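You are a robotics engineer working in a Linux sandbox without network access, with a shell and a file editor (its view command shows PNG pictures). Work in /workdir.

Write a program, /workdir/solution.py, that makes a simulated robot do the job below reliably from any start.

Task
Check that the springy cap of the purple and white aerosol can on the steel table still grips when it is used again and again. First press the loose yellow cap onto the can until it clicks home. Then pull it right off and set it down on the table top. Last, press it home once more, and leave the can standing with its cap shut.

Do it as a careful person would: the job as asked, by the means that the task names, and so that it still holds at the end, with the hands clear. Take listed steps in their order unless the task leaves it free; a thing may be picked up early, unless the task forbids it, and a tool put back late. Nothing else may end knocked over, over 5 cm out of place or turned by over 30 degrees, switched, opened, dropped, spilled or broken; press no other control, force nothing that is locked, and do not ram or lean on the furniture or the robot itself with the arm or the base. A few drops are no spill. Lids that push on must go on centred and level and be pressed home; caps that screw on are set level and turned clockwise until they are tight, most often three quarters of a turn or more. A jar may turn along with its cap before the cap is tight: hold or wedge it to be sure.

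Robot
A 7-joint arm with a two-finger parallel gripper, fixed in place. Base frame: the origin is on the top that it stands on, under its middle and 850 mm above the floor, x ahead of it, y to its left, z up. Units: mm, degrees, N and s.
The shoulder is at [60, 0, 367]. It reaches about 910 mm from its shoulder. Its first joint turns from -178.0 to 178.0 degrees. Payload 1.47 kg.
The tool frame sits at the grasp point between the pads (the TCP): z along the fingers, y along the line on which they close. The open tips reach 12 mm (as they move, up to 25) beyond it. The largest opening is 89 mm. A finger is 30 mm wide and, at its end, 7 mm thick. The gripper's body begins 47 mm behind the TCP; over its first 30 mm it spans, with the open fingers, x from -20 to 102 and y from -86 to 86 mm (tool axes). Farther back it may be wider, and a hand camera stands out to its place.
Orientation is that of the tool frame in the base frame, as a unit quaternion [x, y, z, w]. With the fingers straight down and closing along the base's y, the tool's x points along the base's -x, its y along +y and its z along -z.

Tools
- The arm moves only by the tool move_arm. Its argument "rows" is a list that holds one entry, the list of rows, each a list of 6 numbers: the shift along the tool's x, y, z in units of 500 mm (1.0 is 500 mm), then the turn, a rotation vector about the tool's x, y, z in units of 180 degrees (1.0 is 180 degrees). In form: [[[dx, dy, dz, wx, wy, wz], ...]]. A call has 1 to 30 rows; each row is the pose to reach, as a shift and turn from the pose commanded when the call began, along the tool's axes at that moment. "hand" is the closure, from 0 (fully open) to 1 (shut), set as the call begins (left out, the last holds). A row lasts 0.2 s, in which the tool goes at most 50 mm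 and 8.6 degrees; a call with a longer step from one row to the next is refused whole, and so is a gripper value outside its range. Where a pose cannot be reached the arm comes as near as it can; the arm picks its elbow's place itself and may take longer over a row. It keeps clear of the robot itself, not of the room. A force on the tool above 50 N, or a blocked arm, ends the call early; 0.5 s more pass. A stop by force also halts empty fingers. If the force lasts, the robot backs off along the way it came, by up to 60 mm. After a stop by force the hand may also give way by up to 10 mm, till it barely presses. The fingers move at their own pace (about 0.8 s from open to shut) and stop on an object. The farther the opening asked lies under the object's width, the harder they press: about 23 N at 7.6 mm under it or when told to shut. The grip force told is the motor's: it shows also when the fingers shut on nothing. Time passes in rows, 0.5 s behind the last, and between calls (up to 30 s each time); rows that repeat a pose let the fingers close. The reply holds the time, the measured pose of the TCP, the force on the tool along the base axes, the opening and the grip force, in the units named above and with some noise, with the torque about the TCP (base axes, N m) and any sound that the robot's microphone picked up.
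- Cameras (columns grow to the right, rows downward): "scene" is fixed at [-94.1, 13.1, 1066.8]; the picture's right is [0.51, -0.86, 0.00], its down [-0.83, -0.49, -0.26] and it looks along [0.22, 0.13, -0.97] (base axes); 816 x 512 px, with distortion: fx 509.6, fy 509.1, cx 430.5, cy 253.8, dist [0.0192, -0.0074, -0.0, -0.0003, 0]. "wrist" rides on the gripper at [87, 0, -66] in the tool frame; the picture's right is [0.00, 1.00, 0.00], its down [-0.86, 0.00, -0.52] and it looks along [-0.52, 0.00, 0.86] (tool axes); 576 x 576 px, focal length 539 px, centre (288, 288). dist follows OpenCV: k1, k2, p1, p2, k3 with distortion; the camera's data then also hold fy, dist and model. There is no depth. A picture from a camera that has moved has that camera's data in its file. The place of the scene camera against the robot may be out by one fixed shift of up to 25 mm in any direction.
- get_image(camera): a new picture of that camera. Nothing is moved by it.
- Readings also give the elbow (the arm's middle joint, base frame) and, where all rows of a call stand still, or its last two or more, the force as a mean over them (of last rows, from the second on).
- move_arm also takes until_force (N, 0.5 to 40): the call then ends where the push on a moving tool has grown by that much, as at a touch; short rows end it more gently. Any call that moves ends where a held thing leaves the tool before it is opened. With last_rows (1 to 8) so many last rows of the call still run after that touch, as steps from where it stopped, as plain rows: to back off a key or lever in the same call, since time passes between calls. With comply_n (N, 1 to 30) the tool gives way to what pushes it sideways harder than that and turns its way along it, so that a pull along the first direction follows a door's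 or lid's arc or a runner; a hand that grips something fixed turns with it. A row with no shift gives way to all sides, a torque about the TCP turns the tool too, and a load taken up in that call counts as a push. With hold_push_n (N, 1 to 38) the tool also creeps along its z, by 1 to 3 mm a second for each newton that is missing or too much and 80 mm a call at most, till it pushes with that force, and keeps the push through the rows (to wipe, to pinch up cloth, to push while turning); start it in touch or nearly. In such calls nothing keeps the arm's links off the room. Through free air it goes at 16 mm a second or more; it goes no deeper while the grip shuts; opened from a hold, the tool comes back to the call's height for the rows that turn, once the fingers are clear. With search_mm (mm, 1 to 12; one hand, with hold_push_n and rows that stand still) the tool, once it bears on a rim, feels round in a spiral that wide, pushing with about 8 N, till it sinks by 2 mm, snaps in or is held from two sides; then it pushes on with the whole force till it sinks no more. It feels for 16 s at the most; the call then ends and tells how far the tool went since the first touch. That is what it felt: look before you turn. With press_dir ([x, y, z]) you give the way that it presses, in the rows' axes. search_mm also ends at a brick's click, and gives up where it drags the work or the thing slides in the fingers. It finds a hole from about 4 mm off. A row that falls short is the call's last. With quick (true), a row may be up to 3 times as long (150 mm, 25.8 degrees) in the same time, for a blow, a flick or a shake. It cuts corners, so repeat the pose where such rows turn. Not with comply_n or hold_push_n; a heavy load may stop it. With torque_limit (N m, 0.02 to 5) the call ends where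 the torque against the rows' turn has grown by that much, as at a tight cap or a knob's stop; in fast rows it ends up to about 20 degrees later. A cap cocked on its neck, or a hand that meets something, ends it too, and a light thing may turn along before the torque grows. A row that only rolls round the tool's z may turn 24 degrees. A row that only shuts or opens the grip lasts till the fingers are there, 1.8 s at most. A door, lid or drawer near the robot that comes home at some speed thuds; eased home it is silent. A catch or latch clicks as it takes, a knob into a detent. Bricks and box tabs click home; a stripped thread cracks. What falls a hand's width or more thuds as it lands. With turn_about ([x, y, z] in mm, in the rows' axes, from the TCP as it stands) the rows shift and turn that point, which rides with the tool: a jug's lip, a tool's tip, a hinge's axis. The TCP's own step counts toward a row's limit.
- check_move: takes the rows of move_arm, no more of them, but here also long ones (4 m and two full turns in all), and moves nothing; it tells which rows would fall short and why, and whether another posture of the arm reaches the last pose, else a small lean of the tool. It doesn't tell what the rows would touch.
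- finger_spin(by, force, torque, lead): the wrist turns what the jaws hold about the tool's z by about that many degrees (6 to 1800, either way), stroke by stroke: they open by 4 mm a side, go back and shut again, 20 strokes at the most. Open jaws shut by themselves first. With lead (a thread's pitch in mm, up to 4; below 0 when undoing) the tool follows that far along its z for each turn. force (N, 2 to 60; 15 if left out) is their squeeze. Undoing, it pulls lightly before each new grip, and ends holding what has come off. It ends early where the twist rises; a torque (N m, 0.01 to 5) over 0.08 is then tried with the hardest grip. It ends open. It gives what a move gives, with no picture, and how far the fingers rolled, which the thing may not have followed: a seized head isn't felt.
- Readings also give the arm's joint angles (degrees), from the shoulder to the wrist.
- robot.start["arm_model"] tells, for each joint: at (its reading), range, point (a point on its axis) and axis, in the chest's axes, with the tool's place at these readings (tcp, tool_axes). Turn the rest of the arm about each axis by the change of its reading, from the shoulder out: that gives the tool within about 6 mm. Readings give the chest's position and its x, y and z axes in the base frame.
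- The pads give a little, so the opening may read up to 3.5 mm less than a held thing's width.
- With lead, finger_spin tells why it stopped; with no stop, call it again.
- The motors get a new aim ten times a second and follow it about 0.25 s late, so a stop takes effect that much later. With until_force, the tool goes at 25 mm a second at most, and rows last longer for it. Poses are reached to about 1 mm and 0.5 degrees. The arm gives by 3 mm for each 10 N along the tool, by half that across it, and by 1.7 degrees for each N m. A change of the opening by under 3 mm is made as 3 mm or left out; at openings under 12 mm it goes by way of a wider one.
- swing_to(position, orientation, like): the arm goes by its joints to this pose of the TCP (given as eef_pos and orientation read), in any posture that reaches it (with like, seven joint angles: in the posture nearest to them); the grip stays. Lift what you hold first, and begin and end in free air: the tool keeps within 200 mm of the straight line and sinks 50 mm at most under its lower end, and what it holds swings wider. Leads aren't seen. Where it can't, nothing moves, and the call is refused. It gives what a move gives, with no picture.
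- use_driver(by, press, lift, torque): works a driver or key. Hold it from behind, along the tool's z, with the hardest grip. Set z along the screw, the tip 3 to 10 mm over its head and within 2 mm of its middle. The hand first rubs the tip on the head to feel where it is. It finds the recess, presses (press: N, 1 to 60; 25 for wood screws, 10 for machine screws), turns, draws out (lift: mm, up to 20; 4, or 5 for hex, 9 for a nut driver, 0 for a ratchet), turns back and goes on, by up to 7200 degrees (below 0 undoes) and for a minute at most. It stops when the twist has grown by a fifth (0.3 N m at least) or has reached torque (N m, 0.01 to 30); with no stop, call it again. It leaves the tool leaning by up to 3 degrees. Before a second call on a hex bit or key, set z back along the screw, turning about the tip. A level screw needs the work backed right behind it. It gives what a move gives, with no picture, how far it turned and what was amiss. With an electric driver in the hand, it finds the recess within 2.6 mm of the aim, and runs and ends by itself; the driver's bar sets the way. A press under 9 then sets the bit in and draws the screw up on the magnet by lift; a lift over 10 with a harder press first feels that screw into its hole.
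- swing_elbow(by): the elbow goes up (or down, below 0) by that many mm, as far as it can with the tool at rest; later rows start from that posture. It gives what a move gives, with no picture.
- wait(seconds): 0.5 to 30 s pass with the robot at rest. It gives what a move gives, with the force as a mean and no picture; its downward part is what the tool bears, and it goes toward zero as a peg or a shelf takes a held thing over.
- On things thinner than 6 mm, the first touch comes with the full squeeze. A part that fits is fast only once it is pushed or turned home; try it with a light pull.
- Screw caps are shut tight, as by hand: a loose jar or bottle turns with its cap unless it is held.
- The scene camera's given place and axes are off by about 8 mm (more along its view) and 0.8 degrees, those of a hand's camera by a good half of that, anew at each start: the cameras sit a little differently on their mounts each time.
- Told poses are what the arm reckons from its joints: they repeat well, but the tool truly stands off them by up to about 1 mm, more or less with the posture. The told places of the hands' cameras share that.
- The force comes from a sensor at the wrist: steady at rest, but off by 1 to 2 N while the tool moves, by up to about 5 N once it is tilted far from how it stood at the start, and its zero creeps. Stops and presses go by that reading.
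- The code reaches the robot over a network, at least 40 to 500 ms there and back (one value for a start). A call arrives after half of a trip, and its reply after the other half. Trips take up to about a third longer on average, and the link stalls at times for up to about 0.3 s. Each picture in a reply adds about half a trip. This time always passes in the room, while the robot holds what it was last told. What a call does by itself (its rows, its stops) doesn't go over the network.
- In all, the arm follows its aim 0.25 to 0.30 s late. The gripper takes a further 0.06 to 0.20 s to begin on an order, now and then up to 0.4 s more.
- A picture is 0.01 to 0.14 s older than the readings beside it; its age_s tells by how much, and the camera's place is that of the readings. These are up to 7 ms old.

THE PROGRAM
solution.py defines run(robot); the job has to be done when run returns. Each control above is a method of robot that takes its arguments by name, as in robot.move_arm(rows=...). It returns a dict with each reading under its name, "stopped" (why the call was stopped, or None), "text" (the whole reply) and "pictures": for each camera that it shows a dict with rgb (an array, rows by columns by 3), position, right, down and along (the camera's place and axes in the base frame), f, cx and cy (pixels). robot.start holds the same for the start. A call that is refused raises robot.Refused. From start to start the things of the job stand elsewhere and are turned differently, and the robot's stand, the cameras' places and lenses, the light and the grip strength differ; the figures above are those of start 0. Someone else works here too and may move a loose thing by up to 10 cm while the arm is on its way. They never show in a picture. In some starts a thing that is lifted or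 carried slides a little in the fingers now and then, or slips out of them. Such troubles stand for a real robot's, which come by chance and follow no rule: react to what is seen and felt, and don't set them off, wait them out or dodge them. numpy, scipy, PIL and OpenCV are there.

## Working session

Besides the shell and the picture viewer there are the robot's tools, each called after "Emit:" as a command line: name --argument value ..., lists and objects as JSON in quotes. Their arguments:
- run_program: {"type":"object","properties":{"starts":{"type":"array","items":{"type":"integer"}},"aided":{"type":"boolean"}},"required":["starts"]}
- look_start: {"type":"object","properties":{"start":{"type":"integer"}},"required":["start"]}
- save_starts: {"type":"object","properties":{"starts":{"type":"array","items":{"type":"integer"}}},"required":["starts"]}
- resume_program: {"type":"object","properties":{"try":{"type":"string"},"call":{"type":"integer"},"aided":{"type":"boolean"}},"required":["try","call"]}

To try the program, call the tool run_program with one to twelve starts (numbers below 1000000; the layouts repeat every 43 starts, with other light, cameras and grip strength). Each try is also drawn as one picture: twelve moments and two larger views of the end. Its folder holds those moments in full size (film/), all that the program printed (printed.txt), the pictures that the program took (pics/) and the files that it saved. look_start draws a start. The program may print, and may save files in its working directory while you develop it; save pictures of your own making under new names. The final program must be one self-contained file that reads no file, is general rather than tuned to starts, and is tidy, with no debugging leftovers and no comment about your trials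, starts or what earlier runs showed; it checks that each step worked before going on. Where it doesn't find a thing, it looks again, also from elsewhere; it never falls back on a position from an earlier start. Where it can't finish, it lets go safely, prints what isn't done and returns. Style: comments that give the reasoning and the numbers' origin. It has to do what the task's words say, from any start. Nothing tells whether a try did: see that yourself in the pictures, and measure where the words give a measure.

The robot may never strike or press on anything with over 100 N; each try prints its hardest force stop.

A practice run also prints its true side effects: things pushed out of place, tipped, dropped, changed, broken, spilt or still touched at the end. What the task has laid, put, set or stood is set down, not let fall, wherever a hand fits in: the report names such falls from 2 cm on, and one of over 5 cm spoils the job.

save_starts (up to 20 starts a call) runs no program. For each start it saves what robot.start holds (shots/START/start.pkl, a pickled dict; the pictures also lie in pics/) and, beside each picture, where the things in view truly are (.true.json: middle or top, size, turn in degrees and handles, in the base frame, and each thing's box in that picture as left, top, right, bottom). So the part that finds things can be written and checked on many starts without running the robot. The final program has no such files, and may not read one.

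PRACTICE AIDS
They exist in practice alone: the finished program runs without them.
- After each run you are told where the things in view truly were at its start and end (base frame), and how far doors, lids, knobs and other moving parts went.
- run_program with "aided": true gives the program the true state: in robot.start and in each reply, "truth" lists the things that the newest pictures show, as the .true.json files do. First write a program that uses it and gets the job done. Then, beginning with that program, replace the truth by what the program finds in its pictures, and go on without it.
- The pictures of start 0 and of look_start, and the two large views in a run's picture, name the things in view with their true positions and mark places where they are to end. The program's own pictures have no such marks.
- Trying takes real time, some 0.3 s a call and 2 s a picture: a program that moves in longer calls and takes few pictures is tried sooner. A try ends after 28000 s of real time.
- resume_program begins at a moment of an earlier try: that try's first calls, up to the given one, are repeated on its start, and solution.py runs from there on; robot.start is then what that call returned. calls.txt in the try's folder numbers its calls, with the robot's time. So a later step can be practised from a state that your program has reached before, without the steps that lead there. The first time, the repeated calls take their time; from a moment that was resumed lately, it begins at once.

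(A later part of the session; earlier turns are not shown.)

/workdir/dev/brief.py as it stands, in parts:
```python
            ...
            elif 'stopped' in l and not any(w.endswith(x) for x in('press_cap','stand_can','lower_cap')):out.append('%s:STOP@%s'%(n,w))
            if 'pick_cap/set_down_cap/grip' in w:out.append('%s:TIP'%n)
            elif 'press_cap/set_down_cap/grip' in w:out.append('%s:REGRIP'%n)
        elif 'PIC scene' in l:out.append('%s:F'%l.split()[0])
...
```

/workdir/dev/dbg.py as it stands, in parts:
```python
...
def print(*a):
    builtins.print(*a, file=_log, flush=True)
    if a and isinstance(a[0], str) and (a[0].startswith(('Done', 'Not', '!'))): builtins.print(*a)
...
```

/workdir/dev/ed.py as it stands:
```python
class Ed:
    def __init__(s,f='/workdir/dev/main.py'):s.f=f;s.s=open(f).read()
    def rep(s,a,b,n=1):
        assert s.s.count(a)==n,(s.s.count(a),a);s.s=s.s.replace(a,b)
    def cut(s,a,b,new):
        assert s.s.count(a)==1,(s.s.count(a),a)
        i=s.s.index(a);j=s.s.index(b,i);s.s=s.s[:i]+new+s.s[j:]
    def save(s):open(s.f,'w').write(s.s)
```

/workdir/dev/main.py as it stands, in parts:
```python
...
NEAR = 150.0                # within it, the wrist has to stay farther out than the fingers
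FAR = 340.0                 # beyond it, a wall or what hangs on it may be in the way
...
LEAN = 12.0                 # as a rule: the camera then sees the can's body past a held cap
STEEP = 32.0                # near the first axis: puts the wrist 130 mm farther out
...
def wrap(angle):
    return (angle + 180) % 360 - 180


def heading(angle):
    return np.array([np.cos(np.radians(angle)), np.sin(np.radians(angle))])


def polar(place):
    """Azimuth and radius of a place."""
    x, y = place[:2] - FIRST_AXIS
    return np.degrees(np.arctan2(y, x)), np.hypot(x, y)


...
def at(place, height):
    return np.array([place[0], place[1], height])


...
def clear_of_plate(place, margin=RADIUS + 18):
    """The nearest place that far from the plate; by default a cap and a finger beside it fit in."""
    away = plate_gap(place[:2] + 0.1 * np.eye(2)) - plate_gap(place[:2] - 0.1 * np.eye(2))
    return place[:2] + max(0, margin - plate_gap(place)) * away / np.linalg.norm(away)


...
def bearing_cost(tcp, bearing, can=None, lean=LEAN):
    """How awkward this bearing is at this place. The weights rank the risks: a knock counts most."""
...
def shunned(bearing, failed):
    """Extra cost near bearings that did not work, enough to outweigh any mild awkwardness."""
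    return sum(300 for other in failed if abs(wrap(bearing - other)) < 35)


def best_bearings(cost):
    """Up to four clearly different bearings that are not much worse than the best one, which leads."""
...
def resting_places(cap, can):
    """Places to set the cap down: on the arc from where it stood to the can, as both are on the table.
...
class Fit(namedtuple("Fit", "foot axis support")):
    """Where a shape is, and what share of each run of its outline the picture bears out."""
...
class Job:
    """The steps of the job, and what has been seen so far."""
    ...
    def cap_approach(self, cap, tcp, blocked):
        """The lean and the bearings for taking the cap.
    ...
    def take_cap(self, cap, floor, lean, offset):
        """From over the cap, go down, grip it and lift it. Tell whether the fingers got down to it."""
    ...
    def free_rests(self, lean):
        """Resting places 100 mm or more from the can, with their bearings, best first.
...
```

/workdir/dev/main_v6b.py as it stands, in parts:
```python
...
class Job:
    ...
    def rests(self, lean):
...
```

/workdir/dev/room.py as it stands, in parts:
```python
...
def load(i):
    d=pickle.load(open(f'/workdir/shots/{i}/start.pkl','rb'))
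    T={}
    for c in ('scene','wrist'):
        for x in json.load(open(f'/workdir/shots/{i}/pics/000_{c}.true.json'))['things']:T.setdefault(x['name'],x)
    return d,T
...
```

```bash
cd /workdir; grep "heard\|note PIC\|take_cap/grip \|left the" runs/097_start98/log.txt | grep -v "find/note" | sed 's/press_cap\///; s/pick_cap\///; s/(.aer., \[[^]]*\], 0), //; s/the held thing left the tool; the commanded pose is now the meas/LEFT/; s/stopped in row//' | cut -c1-190
```

```text
15 grasp_cap/note PIC wrist [('lid', [198.0, -52.0, 33.0], 90)]
25 grasp_cap/note PIC wrist [('lid', [198.0, -52.0, 33.0], 90)]
28 t398 grasp_cap/take_cap/grip [195.8 -60.6  40.7] F [-0.1  1.1  6.4] w 63.7 g 9.8   
39 set_down_cap/note PIC wrist [('lid', [239.0, 107.0, 30.0], 180)]
45 grasp_cap/note PIC wrist [('lid', [239.0, 107.0, 30.0], 180)]
48 t450 grasp_cap/take_cap/grip [236.6 103.3  51.6] F [-0.1  0.6  3.1] w 61.3 g 5.9   
59 set_down_cap/note PIC wrist [('lid', [247.0, 78.0, 33.0], 90)]
65 grasp_cap/note PIC wrist [('lid', [247.0, 78.0, 33.0], 90)]
68 t502 grasp_cap/take_cap/grip [243.1  74.8  51.2] F [0.4 0.2 2.6] w 56.4 g 3.8   
79 set_down_cap/note PIC wrist [('lid', [241.0, 101.0, 33.0], 90)]
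85 grasp_cap/note PIC wrist [('lid', [241.0, 101.0, 33.0], 90)]
88 t554 grasp_cap/take_cap/grip [245.1 101.2  39.7] F [0.2 0.2 3.1] w 61.3 g 6.1   
90 t558 set_down_cap/lower_cap/go_over/draw_in [244.5 100.  114.2] F [0.3 0.1 1.7] w 58.9 g 0.1 [ 26 -12   3 171   2  32   0]  1: the held thing left the tool; the commanded po 
94 set_down_cap/note PIC wrist [('lid', [238.0, 99.0, 33.0], 89)]
98 grasp_cap/note PIC wrist [('lid', [238.0, 99.0, 33.0], 89)]
101 t584 grasp_cap/take_cap/grip [241.1  98.6  39.4] F [0.6 0.5 2.3] w 60.8 g 4.8   
112 set_down_cap/note PIC wrist [('lid', [255.0, 72.0, 30.0], 180)]
118 grasp_cap/note PIC wrist [('lid', [255.0, 72.0, 30.0], 180)]
121 t637 grasp_cap/take_cap/grip [251.9  69.5  51.5] F [0.6 0.1 2.4] w 61.3 g 5.7   
132 set_down_cap/note PIC wrist [('lid', [248.0, 66.0, 33.0], 90)]
138 grasp_cap/note PIC wrist [('lid', [248.0, 66.0, 33.0], 90)]
141 t689 grasp_cap/take_cap/grip [244.4  62.6  51.2] F [0.3 0.3 2.7] w 56.4 g 3.9   
143 t693 grasp_cap/take_cap/grip [244.5  62.7  95.7] F [0.  0.5 1.4] w 54.0 g 9.5   
153 set_down_cap/note PIC wrist [('lid', [239.0, 106.0, 33.0], 90)]
159 grasp_cap/note PIC wrist [('lid', [239.0, 106.0, 33.0], 90)]
162 t744 grasp_cap/take_cap/grip [242.9 105.6  38.6] F [0.2 0.3 2.3] w 60.5 g 4.2   
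173 set_down_cap/note PIC wrist [('lid', [254.0, 68.0, 30.0], 180)]
179 grasp_cap/note PIC wrist [('lid', [254.0, 68.0, 30.0], 180)]
182 t797 grasp_cap/take_cap/grip [251.4  65.8  51.5] F [0.2 0.6 2.7] w 61.3 g 5.1   
185 t803 set_down_cap/lower_cap/go_over/swing_to [247.5  86.  319.2] F [-0.1  0.6  1.4] w 58.9 g 0.1 [ 32 -50   0 157  -7  80 -42] LEFT ['heard: thud']
189 set_down_cap/note PIC wrist [('lid', [194.0, -9.0, 32.0], 90)]
194 grasp_cap/note PIC wrist [('lid', [194.0, -9.0, 32.0], 90)]
197 t831 grasp_cap/take_cap/grip [189.9 -16.3  39.9] F [0.2 1.4 3.1] w 60.8 g 4.3   
208 set_down_cap/note PIC wrist [('lid', [242.0, 95.0, 30.0], 0)]
214 grasp_cap/note PIC wrist [('lid', [242.0, 95.0, 30.0], 0)]
217 t883 grasp_cap/take_cap/grip [240.2  92.5  32.9] F [0.3 0.1 2.2] w 61.6 g 6.2   
228 t903 press_cap [ 171.2 -119.7  233.8] F [-0.4  1.   1.5] w 64.8 g 27.0   16: the force on the tool changed by as much as w ['heard: snap']
252 t950 pull_cap/pull_along_plate [ 164.9 -117.7  252.2] F [ 0.  -0.1  0.2] w 64.5 g 25.4   ['heard: pop']
254 pull_cap/note PIC wrist [('lid', [165.0, -121.0, 300.0], 1)]
264 put_cap_on_table/set_down_cap/note PIC wrist [('lid', [232.0, 103.0, 30.0], 0)]
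268 grasp_cap/note PIC wrist [('lid', [232.0, 103.0, 30.0], 0)]
271 t997 grasp_cap/take_cap/grip [230.2 100.5  33.1] F [ 0.1 -0.1  2.2] w 60.8 g 4.0   
273 t1001 grasp_cap/take_cap/grip [229.4 100.4  77.8] F [-0.3  0.3  1.1] w 58.3 g 9.4   
283 t1020 press_cap [ 170.4 -114.7  235.6] F [-0.4  0.6  0.2] w 64.5 g 27.2   16: the force on the tool changed by as much as w ['heard: snap']
```

View /workdir/runs/097_start98/film.png

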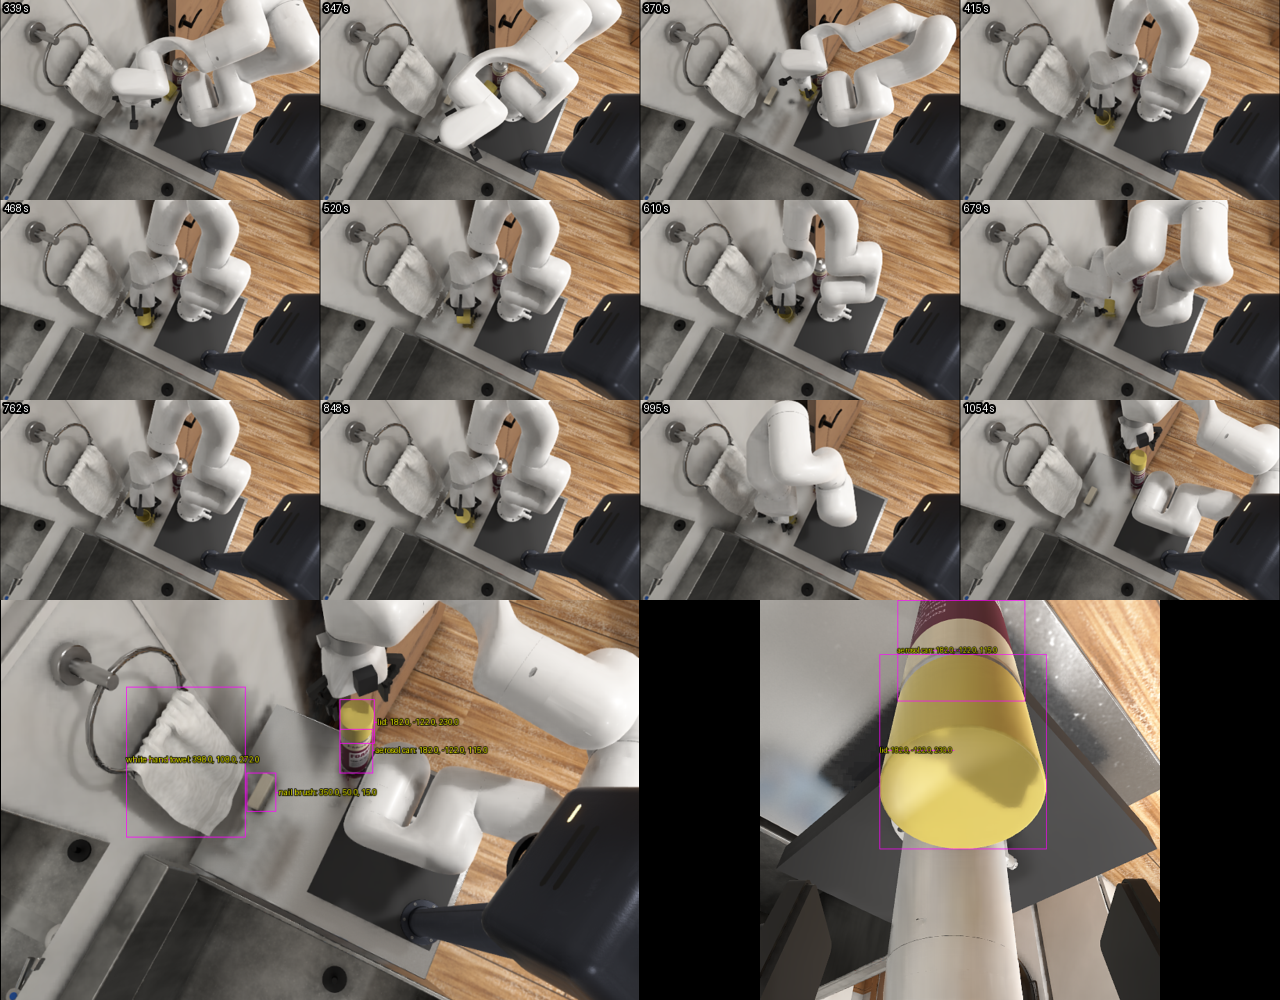

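```bash
cd /workdir; awk '$1+0>=29 && $1+0<=113 || /^     cap/' runs/097_start98/log.txt | sed -n 6,110p | sed 's/press_cap\///; s/pick_cap\///; s/(.aer., \[[^]]*\], 0), //; s/stopped in row//; s/F \[[^]]*\]//' | cut -c1-170; python3 - <<'EOF'
import json,numpy as np
from scipy.spatial.transform import Rotation as R
for e in json.load(open('/workdir/runs/097_start98/piclog.json')):
    if e['cam']=='wrist' and e['n']<215:
        x,y,_=R.from_quat(e['q']).apply([0,1,0]); yaw=np.degrees(np.arctan2(x,-y))
        t=e['truth'].get('lid',{})
        print(e['n'],e['where'][-20:],'yaw %.0f'%yaw,'az %.0f'%np.degrees(np.arctan2(e['p'][1],e['p'][0]-60)),t.get('centre'),t.get('tilt'),t.get('turn'))
EOF
```

```text
29 t400 grasp_cap/take_cap [195.7 -61.5  82.4]  w 62.4 g 7.9   
30 t402 set_down_cap/lower_cap/go_over/draw_in [196.2 -61.7 319.7]  w 62.4 g 8.0 [ -8 -50  13 158 -12  94 -44]  
31 t404 set_down_cap/lower_cap/go_over/swing_to [245.9 102.6 319.9]  w 61.3 g 4.7 [ 41 -53   0 159 -12  78 -70]  
33 t406 set_down_cap/lower_cap/go_over [241.9  99.7 270. ]  w 61.3 g 5.1 [ 41 -53   0 167 -12  70 -68]  
34 t415 set_down_cap/lower_cap [241.7 100.7  88.2]  w 61.3 g 5.1   
35 t418 set_down_cap/lower_cap [241.4 100.4  25.9]  w 61.3 g 5.3   14: the force on the tool changed by as much as w 
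36 t420 set_down_cap [241.7  99.4  25.7]  w 61.3 g 4.8   3: the force on the tool changed by as much as wa 
37 t422 set_down_cap/grip [242.3  99.7  25.9]  w 88.8 g 0.0   
38 t427 set_down_cap [241.6 100.  140.2]  w 88.8 g 0.1   
39 set_down_cap/note PIC wrist [('lid', [239.0, 107.0, 30.0], 180)]
     cap [242.7 102.8  57.6] [-0.2 -0.2] sup [0.1 0.7 1.  1. ]
40 t430 grasp_cap/go_over/draw_in [241.8  99.3 320. ]  w 88.8 g 0.0 [ 81 -63 -28 157 -33  92 -43]  
41 t432 grasp_cap/go_over/swing_to [216.6  88.  319.5]  w 88.8 g 0.0 [ 29 -51   0 156   0  87   0]  
43 t434 grasp_cap/go_over [242.7 102.8 270.1]  w 88.8 g 0.0 [ 28 -41   1 159   0  73   0]  
44 t441 grasp_cap [242.2 102.6 140.7]  w 88.8 g 0.0   
45 grasp_cap/note PIC wrist [('lid', [239.0, 107.0, 30.0], 180)]
     cap [236.4 103.2  58. ] [-0.   0.2] sup [0.2 1.  1.  0.6]
46 t445 grasp_cap/take_cap [236.8 104.   94.8]  w 88.8 g 0.1   
47 t448 grasp_cap/take_cap [236.3 102.9  50.7]  w 88.8 g 0.0   
48 t450 grasp_cap/take_cap/grip [236.6 103.3  51.6]  w 61.3 g 5.9   
49 t452 grasp_cap/take_cap [236.4 102.8  95.3]  w 61.3 g 6.0   
50 t455 set_down_cap/lower_cap/go_over/draw_in [235.2 103.1 319.4]  w 61.3 g 5.2 [ 29 -45   1 153   1  83   0]  
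51 t457 set_down_cap/lower_cap/go_over/swing_to [245.5 101.8 320. ]  w 61.3 g 5.9 [ 41 -54   0 159 -12  78 -70]  
53 t459 set_down_cap/lower_cap/go_over [242.4 100.2 269.4]  w 61.3 g 6.3 [ 41 -52   0 167 -12  70 -68]  
54 t468 set_down_cap/lower_cap [242.2  99.7  88.6]  w 61.3 g 6.1   
55 t470 set_down_cap/lower_cap [242.3  99.4  56.2]  w 61.3 g 5.9   8: the force on the tool changed by as much as wa 
56 t473 set_down_cap [250.6  80.   44.8]  w 61.6 g 6.7   
57 t475 set_down_cap/grip [250.7  80.   44.8]  w 88.8 g 0.1   
58 t478 set_down_cap [250.3  79.7 139.8]  w 88.8 g 0.0   
59 set_down_cap/note PIC wrist [('lid', [247.0, 78.0, 33.0], 90)]
     cap [262.1  46.   29.5] [-21.2  53.2] sup [1.  1.  0.4 0.8]
60 t482 grasp_cap/go_over/draw_in [250.   78.7 319.8]  w 88.8 g 0.1 [ 46 -58  -8 160 -18  81 -68]  
61 t484 grasp_cap/go_over/swing_to [228.   64.9 320. ]  w 88.8 g 0.0 [ 21 -51   0 156   0  87   0]  
63 t486 grasp_cap/go_over [250.6  73.8 270.6]  w 88.8 g 0.1 [ 20 -42   1 160   0  74   0]  
64 t492 grasp_cap [250.4  74.1 139.5]  w 88.8 g 0.0   
65 grasp_cap/note PIC wrist [('lid', [247.0, 78.0, 33.0], 90)]
     cap [231.5 102.6  29. ] [ 21.6 -53.1] sup [1.  0.1 1.  1. ]
66 t497 grasp_cap/take_cap [242.   75.   94.9]  w 88.8 g 0.0   
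67 t500 grasp_cap/take_cap [243.1  74.8  50.8]  w 88.8 g 0.1   
68 t502 grasp_cap/take_cap/grip [243.1  74.8  51.2]  w 56.4 g 3.8   
69 t504 grasp_cap/take_cap [242.6  74.7  96.2]  w 56.4 g 3.3   
70 t506 set_down_cap/lower_cap/go_over/draw_in [244.1  74.8 319.4]  w 56.4 g 3.3 [ 21 -46   1 154   0  84   0]  
71 t509 set_down_cap/lower_cap/go_over/swing_to [245.4 102.6 320.3]  w 56.4 g 3.7 [ 41 -54   0 159 -12  78 -70]  
73 t511 set_down_cap/lower_cap/go_over [242.4  99.2 269.6]  w 56.4 g 3.3 [ 41 -53   0 167 -13  70 -68]  
74 t520 set_down_cap/lower_cap [241.2  99.5  88.2]  w 56.4 g 3.2   
75 t523 set_down_cap/lower_cap [241.7 100.8  26.6]  w 56.7 g 4.3   14: the force on the tool changed by as much as w 
76 t525 set_down_cap [242.4  98.7  26.6]  w 56.7 g 3.3   3: the force on the tool changed by as much as wa 
77 t527 set_down_cap/grip [243.   99.3  26.4]  w 88.8 g 0.0   
78 t530 set_down_cap [242.8  99.4 139.8]  w 88.8 g 0.0   
79 set_down_cap/note PIC wrist [('lid', [241.0, 101.0, 33.0], 90)]
     cap [272.5 109.1  29.5] [-52.5 -22.8] sup [0.9 0.4 0.8 1. ]
80 t533 grasp_cap/go_over/draw_in [244.2  99.  320.1]  w 88.8 g 0.1 [ 43 -54  -1 159 -13  79 -69]  
81 t536 grasp_cap/go_over/swing_to [219.   83.7 319.7]  w 88.8 g 0.1 [ 27 -51   1 156   0  87  -1]  
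83 t538 grasp_cap/go_over [245.2  97.1 270.7]  w 88.8 g 0.0 [ 27 -41   1 159   1  74  -1]  
84 t544 grasp_cap [245.6  97.3 139.7]  w 88.8 g 0.0   
85 grasp_cap/note PIC wrist [('lid', [241.0, 101.0, 33.0], 90)]
     cap [266.9 110.2  31.1] [-52.6 -22.7] sup [1.  0.9 0.  1. ]
86 t549 grasp_cap/take_cap [244.8 100.6  94.8]  w 88.8 g 0.0   
87 t552 grasp_cap/take_cap [245.1 101.2  39.2]  w 88.8 g 0.0   
88 t554 grasp_cap/take_cap/grip [245.1 101.2  39.7]  w 61.3 g 6.1   
89 t556 grasp_cap/take_cap [244.5 100.2  83.5]  w 61.6 g 7.4   
90 t558 set_down_cap/lower_cap/go_over/draw_in [244.5 100.  114.2]  w 58.9 g 0.1 [ 26 -12   3 171   2  32   0]  1: the held thing left the tool; the commanded po 
91 t559 set_down_cap/lower_cap/go_over/draw_in/grip [244.6 100.  114.2]  w 54.8 g 0.0 [ 26 -12   3 171   1  32   0]  
92 t562 set_down_cap/grip [244.6 100.  114.2]  w 88.8 g 0.0   
93 t563 set_down_cap [244.6  99.9 159. ]  w 88.8 g 0.1   
94 set_down_cap/note PIC wrist [('lid', [238.0, 99.0, 33.0], 89)]
     cap [264.7 104.5  30.8] [-55.  -15.9] sup [0.2 0.9 1.  1. ]
96 t567 grasp_cap/go_over [236.   96.3 270.3]  w 88.8 g 0.0 [ 24 -43   3 161   4  75   6]  
97 t574 grasp_cap [235.1  96.1 139.2]  w 88.8 g 0.1   
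98 grasp_cap/note PIC wrist [('lid', [238.0, 99.0, 33.0], 89)]
     cap [264.7 105.2  31. ] [-55. -16.] sup [1.  0.9 0.  1. ]
99 t578 grasp_cap/take_cap [242.4  98.3  94.9]  w 88.8 g 0.1   
100 t582 grasp_cap/take_cap [241.   98.5  39.1]  w 88.8 g 0.0   
101 t584 grasp_cap/take_cap/grip [241.1  98.6  39.4]  w 60.8 g 4.8   
102 t586 grasp_cap/take_cap [241.9  99.1  84.2]  w 60.8 g 4.2   
103 t588 set_down_cap/lower_cap/go_over/draw_in [219.   86.1 319.3]  w 60.8 g 4.0 [ 24 -51   2 156   3  86   6]  
104 t591 set_down_cap/lower_cap/go_over/swing_to [245.6 101.9 319.8]  w 60.8 g 4.5 [ 41 -54   0 159 -12  78 -70]  
106 t593 set_down_cap/lower_cap/go_over [242.2 100.2 270.5]  w 60.8 g 3.6 [ 41 -53   0 167 -12  70 -68]  
107 t601 set_down_cap/lower_cap [241.9  99.4  87.6]  w 60.8 g 4.1   
108 t604 set_down_cap/lower_cap [242.1  99.5  45.4]  w 60.8 g 4.6   11: the force on the tool changed by as much as w 
109 t607 set_down_cap [249.5  82.3  35.2]  w 60.8 g 4.9   9: the force on the tool changed by as much as wa 
110 t610 set_down_cap/grip [249.3  82.3  35.2]  w 88.8 g 0.0   
111 t613 set_down_cap [249.9  82.5 140.4]  w 88.8 g 0.1   
112 set_down_cap/note PIC wrist [('lid', [255.0, 72.0, 30.0], 180)]
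     cap [258.9  68.5  57.1] [-0.2 -0.1] sup [0.1 0.4 1.  1. ]
113 t616 grasp_cap/go_over/draw_in [248.8  82.9 319.4]  w 88.8 g 0.2 [ 42 -56  -4 160 -15  80 -71]  
     cap [251.8  69.4  57.7] [-0.1  0.4] sup [0.2 1.  1.  1. ]
     cap [264.3  34.1  29.3] [-21.7  53. ] sup [1.  1.  0.5 0.8]
     cap [232.7  90.4  29.5] [ 22.3 -52.8] sup [1. 0. 1. 1.]
     cap [271.1 112.7  29. ] [-53.1 -21.6] sup [0.9 1.  0.9 0. ]
     cap [265.  114.2  30.9] [-53.3 -21.1] sup [1.  0.9 0.  1. ]
     cap [258.2  64.4  57.5] [-0.3 -0.1] sup [0.1 0.5 1.  1. ]
     cap [251.2  65.3  57.7] [-0.1  0.3] sup [0.2 1.  1.  1. ]
     cap [178.7 -37.5  32.8] [28.6 49.6] sup [1.  1.  0.4 1. ]
     cap [177.9 -37.3  31. ] [28.6 49.6] sup [1. 1. 0. 1.]
     cap [245.9  91.7  -3. ] [0.3 0.1] sup [0.2 0.7 1.  1. ]
     cap [240.2  92.3  -2.4] [ 0.  -0.2] sup [0.2 1.  1.  0.9]
     cap [229.3 100.4  -2.8] [ 0.1 -0.2] sup [0.2 1.  1.  0.6]
     cap [229.5 100.5  -2.6] [ 0.  -0.2] sup [0.2 1.  1.  0.7]
4 survey/find/note yaw 146 az 56 [198.0, -52.0, 33.0] 90 None
7 survey/find/note yaw 169 az 79 [198.0, -52.0, 33.0] 90 None
10 survey/find/note yaw 123 az 33 [198.0, -52.0, 33.0] 90 None
15 k_cap/grasp_cap/note yaw 34 az -21 [198.0, -52.0, 33.0] 90 None
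20 /grasp_cap/find/note yaw 79 az -11 [198.0, -52.0, 33.0] 90 None
25 k_cap/grasp_cap/note yaw 43 az -8 [198.0, -52.0, 33.0] 90 None
39 ap/set_down_cap/note yaw 114 az 29 [239.0, 107.0, 30.0] 180 None
45 k_cap/grasp_cap/note yaw 30 az 29 [239.0, 107.0, 30.0] 180 None
59 ap/set_down_cap/note yaw 114 az 23 [247.0, 78.0, 33.0] 90 None
65 k_cap/grasp_cap/note yaw 21 az 21 [247.0, 78.0, 33.0] 90 None
79 ap/set_down_cap/note yaw 114 az 29 [241.0, 101.0, 33.0] 90 None
85 k_cap/grasp_cap/note yaw 28 az 28 [241.0, 101.0, 33.0] 90 None
94 ap/set_down_cap/note yaw 28 az 28 [238.0, 99.0, 33.0] 89 None
98 k_cap/grasp_cap/note yaw 19 az 29 [238.0, 99.0, 33.0] 89 None
112 ap/set_down_cap/note yaw 113 az 23 [255.0, 72.0, 30.0] 180 None
118 k_cap/grasp_cap/note yaw 19 az 19 [255.0, 72.0, 30.0] 180 None
132 ap/set_down_cap/note yaw 114 az 23 [248.0, 66.0, 33.0] 90 None
138 k_cap/grasp_cap/note yaw 23 az 18 [248.0, 66.0, 33.0] 90 None
153 ap/set_down_cap/note yaw 114 az 23 [239.0, 106.0, 33.0] 90 None
159 k_cap/grasp_cap/note yaw 24 az 29 [239.0, 106.0, 33.0] 90 None
173 ap/set_down_cap/note yaw 114 az 23 [254.0, 68.0, 30.0] 180 None
179 k_cap/grasp_cap/note yaw 18 az 18 [254.0, 68.0, 30.0] 180 None
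189 ap/set_down_cap/note yaw 76 az 24 [194.0, -9.0, 32.0] 90 None
194 k_cap/grasp_cap/note yaw 35 az 5 [194.0, -9.0, 32.0] 90 None
208 ap/set_down_cap/note yaw 114 az 27 [242.0, 95.0, 30.0] 0 None
214 k_cap/grasp_cap/note yaw 26 az 26 [242.0, 95.0, 30.0] 0 None
```

```bash
cd /workdir/dev; cp main.py main_v9a.py; python3 - <<'EOF'
from ed import Ed
e=Ed()
e.cut('''    def cap_approach(self, cap, tcp, blocked):''','''    def take_cap(''','''    def cap_approach(self, cap, tcp, blocked):
        """The lean and the bearings for taking the cap.

        The camera should point outward near the arm's foot, and inward far out, which turns the
        hand's flat side to the wall. A lying cap is taken square on, and best with the camera toward
        its closed end, which tipping then turns up. Next best is the open end; taken by both ends
        it can only be moved.
        """
        azimuth, radius = polar(cap.middle)

        def cost(lean, bearing):
            quarters = wrap(azimuth + bearing - cap.yaw) / 90
            awkward = (0, 130, 100)[abs(round(quarters))] + 1200 * (quarters - round(quarters)) ** 2
            awry = radius < NEAR and abs(bearing) > 40 or radius > FAR and abs(bearing) < 140
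            # After a steep grip an upright cap has to be taken a second time; any other has to anyway.
            steep = (200 if cap.upright else 30) * (lean == STEEP)
            return (bearing_cost(tcp, bearing, self.can, lean) + awkward * cap.lying + 250 * awry + steep
                    + 0.05 * abs(bearing - self.arm.bearing) + shunned(bearing, blocked))

        # From a radius of 250 mm on, the wrist is far enough out at the usual lean.
        leans = [STEEP] if radius < NEAR else [LEAN, STEEP] if radius < 250 else [LEAN]
        lean = min(leans, key=lambda lean: min(cost(lean, bearing) for bearing in BEARINGS))
        return lean, best_bearings(lambda bearing: cost(lean, bearing))

''')
e.rep('''for bearing in range(-180, 181, 5)}''','''for bearing in BEARINGS}''')
e.rep('''UPRIGHT = np.eye(3)
''','''UPRIGHT = np.eye(3)
BEARINGS = range(-180, 181, 5)
''')
e.save()
EOF
cat > tipsim.py <<'EOF'
"""Offline model of the tipping rounds: how many until the cap stands, from each attitude at its resting place."""
import sys, glob, json, os, importlib, numpy as np
from collections import Counter
from multiprocessing import Pool
m = importlib.import_module(sys.argv[1])
class A: bearing = 0.0
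def layouts():
    out = {}
    for d in sorted(glob.glob('../runs/0[78]*_start*')):
        f = d + '/piclog.json'
        n = int(d.split('start')[1]) % 43
        if not os.path.exists(f) or n in out or d[8:11] not in ('078', '079', '082', '083', '077', '075'): continue
        L = json.load(open(f))
        cap = [e['truth']['lid']['centre'] for e in L if 'lid' in e['truth']]
        can = [e['truth']['aerosol can']['centre'] for e in L if 'aerosol can' in e['truth']]
        pl = [e['truth']['aerosol can']['centre'] for e in L if 'aerosol can' in e['truth'] and 'put_cap' in e['where']]
        if cap and can and pl and cap[0][2] < 40: out[n] = (cap[0], can[0], pl[0])
    return out
def sim(args):
    n, cap0, can0, can = args
    j = m.Job.__new__(m.Job); j.arm = A(); j.can = np.array(can[:2]); j.rests = m.resting_places(np.array(cap0), np.array(can0))
    up = j.cap_approach(m.Fit(m.at(cap0, 0), m.UP, None), m.at(m.clear_of_plate(np.array(cap0), 26), 33), [])[0]
    res = []
    for th in (None, 0, 60, 120, 180, 240, 300):
        place = j.rests[0]; state = 'U' if th is None else m.polar(place)[0] + th; hist = ''
        for r in range(8):
            axis = -m.UP if state == 'U' else m.at(m.heading(state), 0)
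            fit = m.Fit(m.at(place, 31) - 30 * axis, axis, None)
            j.arm.bearing = 0
            lean, bs = j.cap_approach(fit, m.at(m.clear_of_plate(fit.middle, 26), 33), [])
            if not bs: hist += '!'; break
            yaw = m.polar(place)[0] + bs[0]; j.arm.bearing = bs[0]
            fr = j.free_rests(m.TIPPED)
            if not fr: hist += '#'; break
            rest, tb = fr[0]; ty = m.polar(rest)[0] + tb[0]
            q = None if state == 'U' else round(m.wrap(state - yaw) / 90)
            c = 'u' if q is None else 'ceo'[abs(q)]
            hist += c.upper() if lean == m.STEEP else c
            if q == 0: break
            place = rest if q in (1, -1) else rest - 25 * m.heading(ty)
            state = ty if q is None else 'U' if abs(q) == 2 else ty + 90 * q
        res.append(hist)
    return n, up, round(m.polar(np.array(cap0))[1]), res
if __name__ == '__main__':
    L = layouts()
    jobs = [(n, c, k, can) for n, (c, k, p) in sorted(L.items()) for can in (k, p)]
    with Pool(8) as P: R = P.map(sim, jobs)
    if len(sys.argv) > 2:
        for r in R: print(r)
    H = [h for r in R for h in r[3]]
    print(len(L), 'layouts; rounds', sorted(Counter(len(h) for h in H).items()), 'mean %.2f' % np.mean([len(h) for h in H]), 'stuck', sum('!' in h or '#' in h for h in H))
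    print('steep for upright', sorted({(r[0], r[2]) for r in R if r[1] == m.STEEP}))
EOF
nproc; time python3 tipsim.py main_v9a; time python3 tipsim.py main v
```

```text
2
42 layouts; rounds [(1, 221), (2, 126), (3, 156), (4, 44), (8, 41)] mean 2.46 stuck 21
steep for upright []
(0, 12.0, 269, ['uc', 'c', 'ec', 'eouc', 'ouc', 'eouc', 'ec'])
(0, 12.0, 269, ['uc', 'c', 'ec', 'eouc', 'ouc', 'eouc', 'ec'])
(1, 12.0, 245, ['uc', 'c', 'c', 'c', 'ouc', 'c', 'c'])
(1, 12.0, 245, ['uc', 'c', 'c', 'c', 'ouc', 'c', 'c'])
(2, 12.0, 306, ['uc', 'c', 'c', 'ec', 'ouc', 'ouc', 'c'])
(2, 12.0, 306, ['uc', 'c', 'c', 'ec', 'ouc', 'ouc', 'c'])
(3, 12.0, 277, ['uc', 'c', 'c', 'ec', 'ouc', 'ec', 'ec'])
(3, 12.0, 277, ['uc', 'c', 'c', 'ec', 'ouc', 'ec', 'ec'])
(4, 12.0, 245, ['uc', 'c', 'c', 'c', 'ouc', 'c', 'c'])
(4, 12.0, 245, ['uc', 'c', 'c', 'c', 'ouc', 'ouc', 'c'])
(5, 12.0, 242, ['uc', 'c', 'c', 'c', 'ouc', 'c', 'c'])
(5, 12.0, 242, ['uc', 'c', 'c', 'c', 'ouc', 'c', 'c'])
(6, 12.0, 269, ['uc', 'c', 'ec', 'eouc', 'ouc', 'eouc', 'ec'])
(6, 12.0, 269, ['uc', 'c', 'ec', 'eouc', 'ouc', 'eouc', 'ec'])
(7, 12.0, 306, ['uc', 'c', 'c', 'ec', 'ouc', 'ouc', 'c'])
(7, 12.0, 306, ['uc', 'c', 'c', 'ec', 'ouc', 'ouc', 'c'])
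(8, 12.0, 283, ['uc', 'c', 'c', 'eouc', 'ouc', 'ouc', 'c'])
(8, 12.0, 283, ['uc', 'c', 'c', 'c', 'ouc', 'ouc', 'c'])
(9, 12.0, 277, ['uc', 'c', 'c', 'ec', 'ouc', 'ec', 'ec'])
(9, 12.0, 277, ['uc', 'c', 'c', 'ec', 'ouc', 'ec', 'ec'])
(10, 12.0, 283, ['#', '#', '#', '#', '#', '#', '#'])
(10, 12.0, 283, ['uc', 'c', 'c', 'ouc', 'ouc', 'eouc', 'c'])
(11, 12.0, 277, ['uc', 'c', 'c', 'eouc', 'ouc', 'ouc', 'ec'])
(11, 12.0, 277, ['uc', 'c', 'c', 'ec', 'ouc', 'ec', 'ec'])
(12, 12.0, 197, ['uC', 'c', 'ec', 'OuC', 'ouC', 'eouC', 'C'])
(12, 12.0, 197, ['uC', 'c', 'eouC', 'OuC', 'ouC', 'ec', 'C'])
(13, 12.0, 220, ['uC', 'c', 'c', 'ouC', 'ouC', 'ouC', 'c'])
(13, 12.0, 220, ['uC', 'c', 'c', 'ouC', 'ouC', 'ouC', 'c'])
(14, 12.0, 220, ['uC', 'c', 'c', 'ouC', 'ouC', 'ouC', 'c'])
(14, 12.0, 220, ['uC', 'c', 'c', 'ouC', 'ouC', 'ouC', 'c'])
(15, 12.0, 247, ['uc', 'c', 'c', 'eouc', 'ouc', 'ouc', 'ec'])
(15, 12.0, 247, ['uc', 'c', 'c', 'ouc', 'ouc', 'ouc', 'c'])
(16, 12.0, 226, ['uc', 'c', 'c', 'ouc', 'ouc', 'ouc', 'c'])
(16, 12.0, 226, ['uc', 'c', 'c', 'ouc', 'ouc', 'ouc', 'c'])
(17, 12.0, 277, ['uc', 'c', 'c', 'ec', 'ouc', 'ec', 'ec'])
(17, 12.0, 277, ['uc', 'c', 'c', 'ec', 'ouc', 'eouc', 'eouc'])
(18, 12.0, 220, ['uC', 'c', 'c', 'ouC', 'ouC', 'ouC', 'c'])
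(18, 12.0, 220, ['uC', 'c', 'c', 'ouC', 'ouC', 'ouC', 'c'])
(19, 12.0, 277, ['uc', 'c', 'c', 'ec', 'ouc', 'ouc', 'eouc'])
(19, 12.0, 277, ['uc', 'c', 'c', 'ec', 'ouc', 'eouc', 'eouc'])
(20, 12.0, 277, ['uc', 'c', 'c', 'ec', 'ouc', 'ec', 'ec'])
(20, 12.0, 277, ['uc', 'c', 'c', 'ec', 'ouc', 'ec', 'ec'])
(21, 12.0, 241, ['uc', 'c', 'c', 'eouc', 'ouc', 'ouc', 'c'])
(21, 12.0, 241, ['uc', 'c', 'c', 'eouc', 'ouc', 'ouc', 'ec'])
(22, 12.0, 197, ['uC', 'c', 'ec', 'OuC', 'ouC', 'eouC', 'C'])
(22, 12.0, 197, ['uC', 'c', 'eouC', 'OuC', 'ouC', 'ec', 'C'])
(23, 12.0, 241, ['uc', 'c', 'c', 'ouc', 'ouc', 'ouc', 'c'])
(23, 12.0, 241, ['uc', 'c', 'c', 'ouc', 'ouc', 'ouc', 'c'])
(24, 12.0, 241, ['uc', 'c', 'c', 'ouc', 'ouc', 'ouc', 'c'])
(24, 12.0, 241, ['uc', 'c', 'c', 'ouc', 'ouc', 'ouc', 'c'])
(25, 12.0, 242, ['uc', 'c', 'c', 'c', 'ouc', 'c', 'c'])
(25, 12.0, 242, ['uc', 'c', 'c', 'c', 'ouc', 'c', 'c'])
(26, 12.0, 255, ['uc', 'c', 'eouc', 'ouc', 'ouc', 'ec', 'c'])
(26, 12.0, 255, ['#', '#', '#', '#', '#', '#', '#'])
(27, 12.0, 255, ['uc', 'c', 'eec', 'ouc', 'ouc', 'ec', 'c'])
(27, 12.0, 255, ['uc', 'c', 'ec', 'ouc', 'ouc', 'ec', 'c'])
(28, 12.0, 306, ['uc', 'c', 'c', 'ec', 'ouc', 'ouc', 'c'])
(28, 12.0, 306, ['uc', 'c', 'c', 'ec', 'ouc', 'ouc', 'c'])
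(29, 12.0, 220, ['uC', 'c', 'c', 'ouC', 'ouC', 'ouC', 'c'])
(29, 12.0, 220, ['uC', 'c', 'c', 'ouC', 'ouC', 'ouC', 'c'])
(30, 12.0, 197, ['uC', 'c', 'eouC', 'OuC', 'ouC', 'ec', 'C'])
(30, 12.0, 197, ['uC', 'c', 'eouC', 'OuC', 'ouC', 'ec', 'C'])
(31, 12.0, 306, ['uc', 'c', 'c', 'ec', 'ouc', 'ouc', 'c'])
(31, 12.0, 306, ['uc', 'c', 'c', 'ec', 'ouc', 'ouc', 'c'])
(32, 12.0, 245, ['uc', 'c', 'c', 'c', 'ouc', 'c', 'c'])
(32, 12.0, 245, ['uc', 'c', 'c', 'c', 'ouc', 'c', 'c'])
(33, 12.0, 277, ['uc', 'c', 'c', 'ec', 'ouc', 'ec', 'ec'])
(33, 12.0, 277, ['uc', 'c', 'c', 'eouc', 'ouc', 'ouc', 'ec'])
(34, 12.0, 245, ['uc', 'c', 'c', 'c', 'ouc', 'ouc', 'c'])
(34, 12.0, 245, ['uc', 'c', 'c', 'c', 'ouc', 'ouc', 'c'])
(35, 12.0, 261, ['uc', 'c', 'c', 'c', 'c', 'c', 'c'])
(35, 12.0, 261, ['uc', 'c', 'c', 'c', 'c', 'c', 'c'])
(36, 12.0, 220, ['uC', 'c', 'c', 'ouC', 'ouC', 'ouC', 'c'])
(36, 12.0, 220, ['uC', 'c', 'c', 'ouC', 'ouC', 'ouC', 'c'])
(37, 12.0, 226, ['#', '#', '#', '#', '#', '#', '#'])
(37, 12.0, 226, ['uc', 'c', 'c', 'ouc', 'ouc', 'ouc', 'c'])
(38, 12.0, 241, ['uc', 'c', 'c', 'ouc', 'ouc', 'ouc', 'c'])
(38, 12.0, 241, ['uc', 'c', 'c', 'ouc', 'ouc', 'ouc', 'c'])
(40, 12.0, 197, ['uC', 'c', 'ec', 'OuC', 'ouC', 'eouC', 'C'])
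(40, 12.0, 197, ['UC', 'c', 'Ec', 'OuC', 'ouC', 'EouC', 'C'])
(41, 12.0, 294, ['uc', 'c', 'c', 'c', 'c', 'c', 'c'])
(41, 12.0, 294, ['uc', 'c', 'c', 'c', 'c', 'c', 'c'])
(42, 12.0, 196, ['ueoueoue', 'c', 'C', 'eoueoueo', 'oueoueou', 'Oueoueou', 'ec'])
(42, 12.0, 196, ['uC', 'c', 'C', 'eouC', 'ouC', 'Ouc', 'ec'])
42 layouts; rounds [(1, 261), (2, 144), (3, 149), (4, 30), (8, 4)] mean 1.95 stuck 21
steep for upright []
real	1m34.013s
user	3m0.529s
sys	0m0.305s

real	1m24.079s
user	2m36.170s
sys	0m0.211s
```

```bash
cd /workdir; ls dev | head -80; md5sum dev/main*.py solution.py; wc -l dev/main.py; ls runs | tail -5
```

```text
brief.py
data.py
dbg.py
e1.py
e2.py
e3.py
e4.py
e5.py
ed.py
flip.py
kin.py
lib.py
m.jpg
m2.jpg
main.py
main_v1.py
main_v2.py
main_v3.py
main_v4.py
main_v5.py
main_v6a.py
main_v6b.py
main_v6c.py
main_v6d.py
main_v6e.py
main_v7.py
main_v8.py
main_v8a.py
main_v9a.py
mk.sh
mont.py
ov.py
p.py
part1.py
part2.py
part3.py
plate.py
pre.py
probe83.py
probe98.py
r.jpg
rect.py
room.py
see.sh
sheet.py
sheet0.jpg
sheet1.jpg
sheet2.jpg
sheet3.jpg
t1.py
t10.py
t11.py
t12.py
t13.py
t14.py
t15.py
t16.py
t17.py
t18.py
t19.py
t2.py
t20.py
t21.py
t22.py
t23.py
t24.py
t3.py
t4.py
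t5.py
t6.py
t7.py
t8.py
t9.py
tipsim.py
unwrap.py
v12.png
v83.png
v98.png
vis.py
x1.py
c8c43107613f807b00d8fabaeddc3d34  dev/main.py
0e25f32705298f71048b7a1384794665  dev/main_v1.py
2f5ff911ce40414f56cd40600c65faf1  dev/main_v2.py
72ca88c15bbca69a13bc3cb3c65b5551  dev/main_v3.py
35785eb2fcb49fa57ba6e0eddcc14149  dev/main_v4.py
388807e2b6f8c19ff6ef7b194d4bff15  dev/main_v5.py
55b2fd6f0a64c07acda0922cf79d1f41  dev/main_v6a.py
b74b2142fa66ef93f4b8f080cb2f9699  dev/main_v6b.py
52a3f7fe173c6887fcdcf48a64faf0bc  dev/main_v6c.py
63d85ee5d123cb1072397cf1dc95f1a4  dev/main_v6d.py
e3dfea12a74710af432cc48e98a5da17  dev/main_v6e.py
ede8b9b68096f0c75e52e9a3376f70d2  dev/main_v7.py
ff9844ff66340ba46b797fc86dece2de  dev/main_v8.py
ff9844ff66340ba46b797fc86dece2de  dev/main_v8a.py
494417dba5699758c618a4f34f89f3e6  dev/main_v9a.py
1e9e219a26f1b6aaa258c35d3ca09c58  solution.py
1194 dev/main.py
094_start97
094_start98
095_start98
096_start98
097_start98
```

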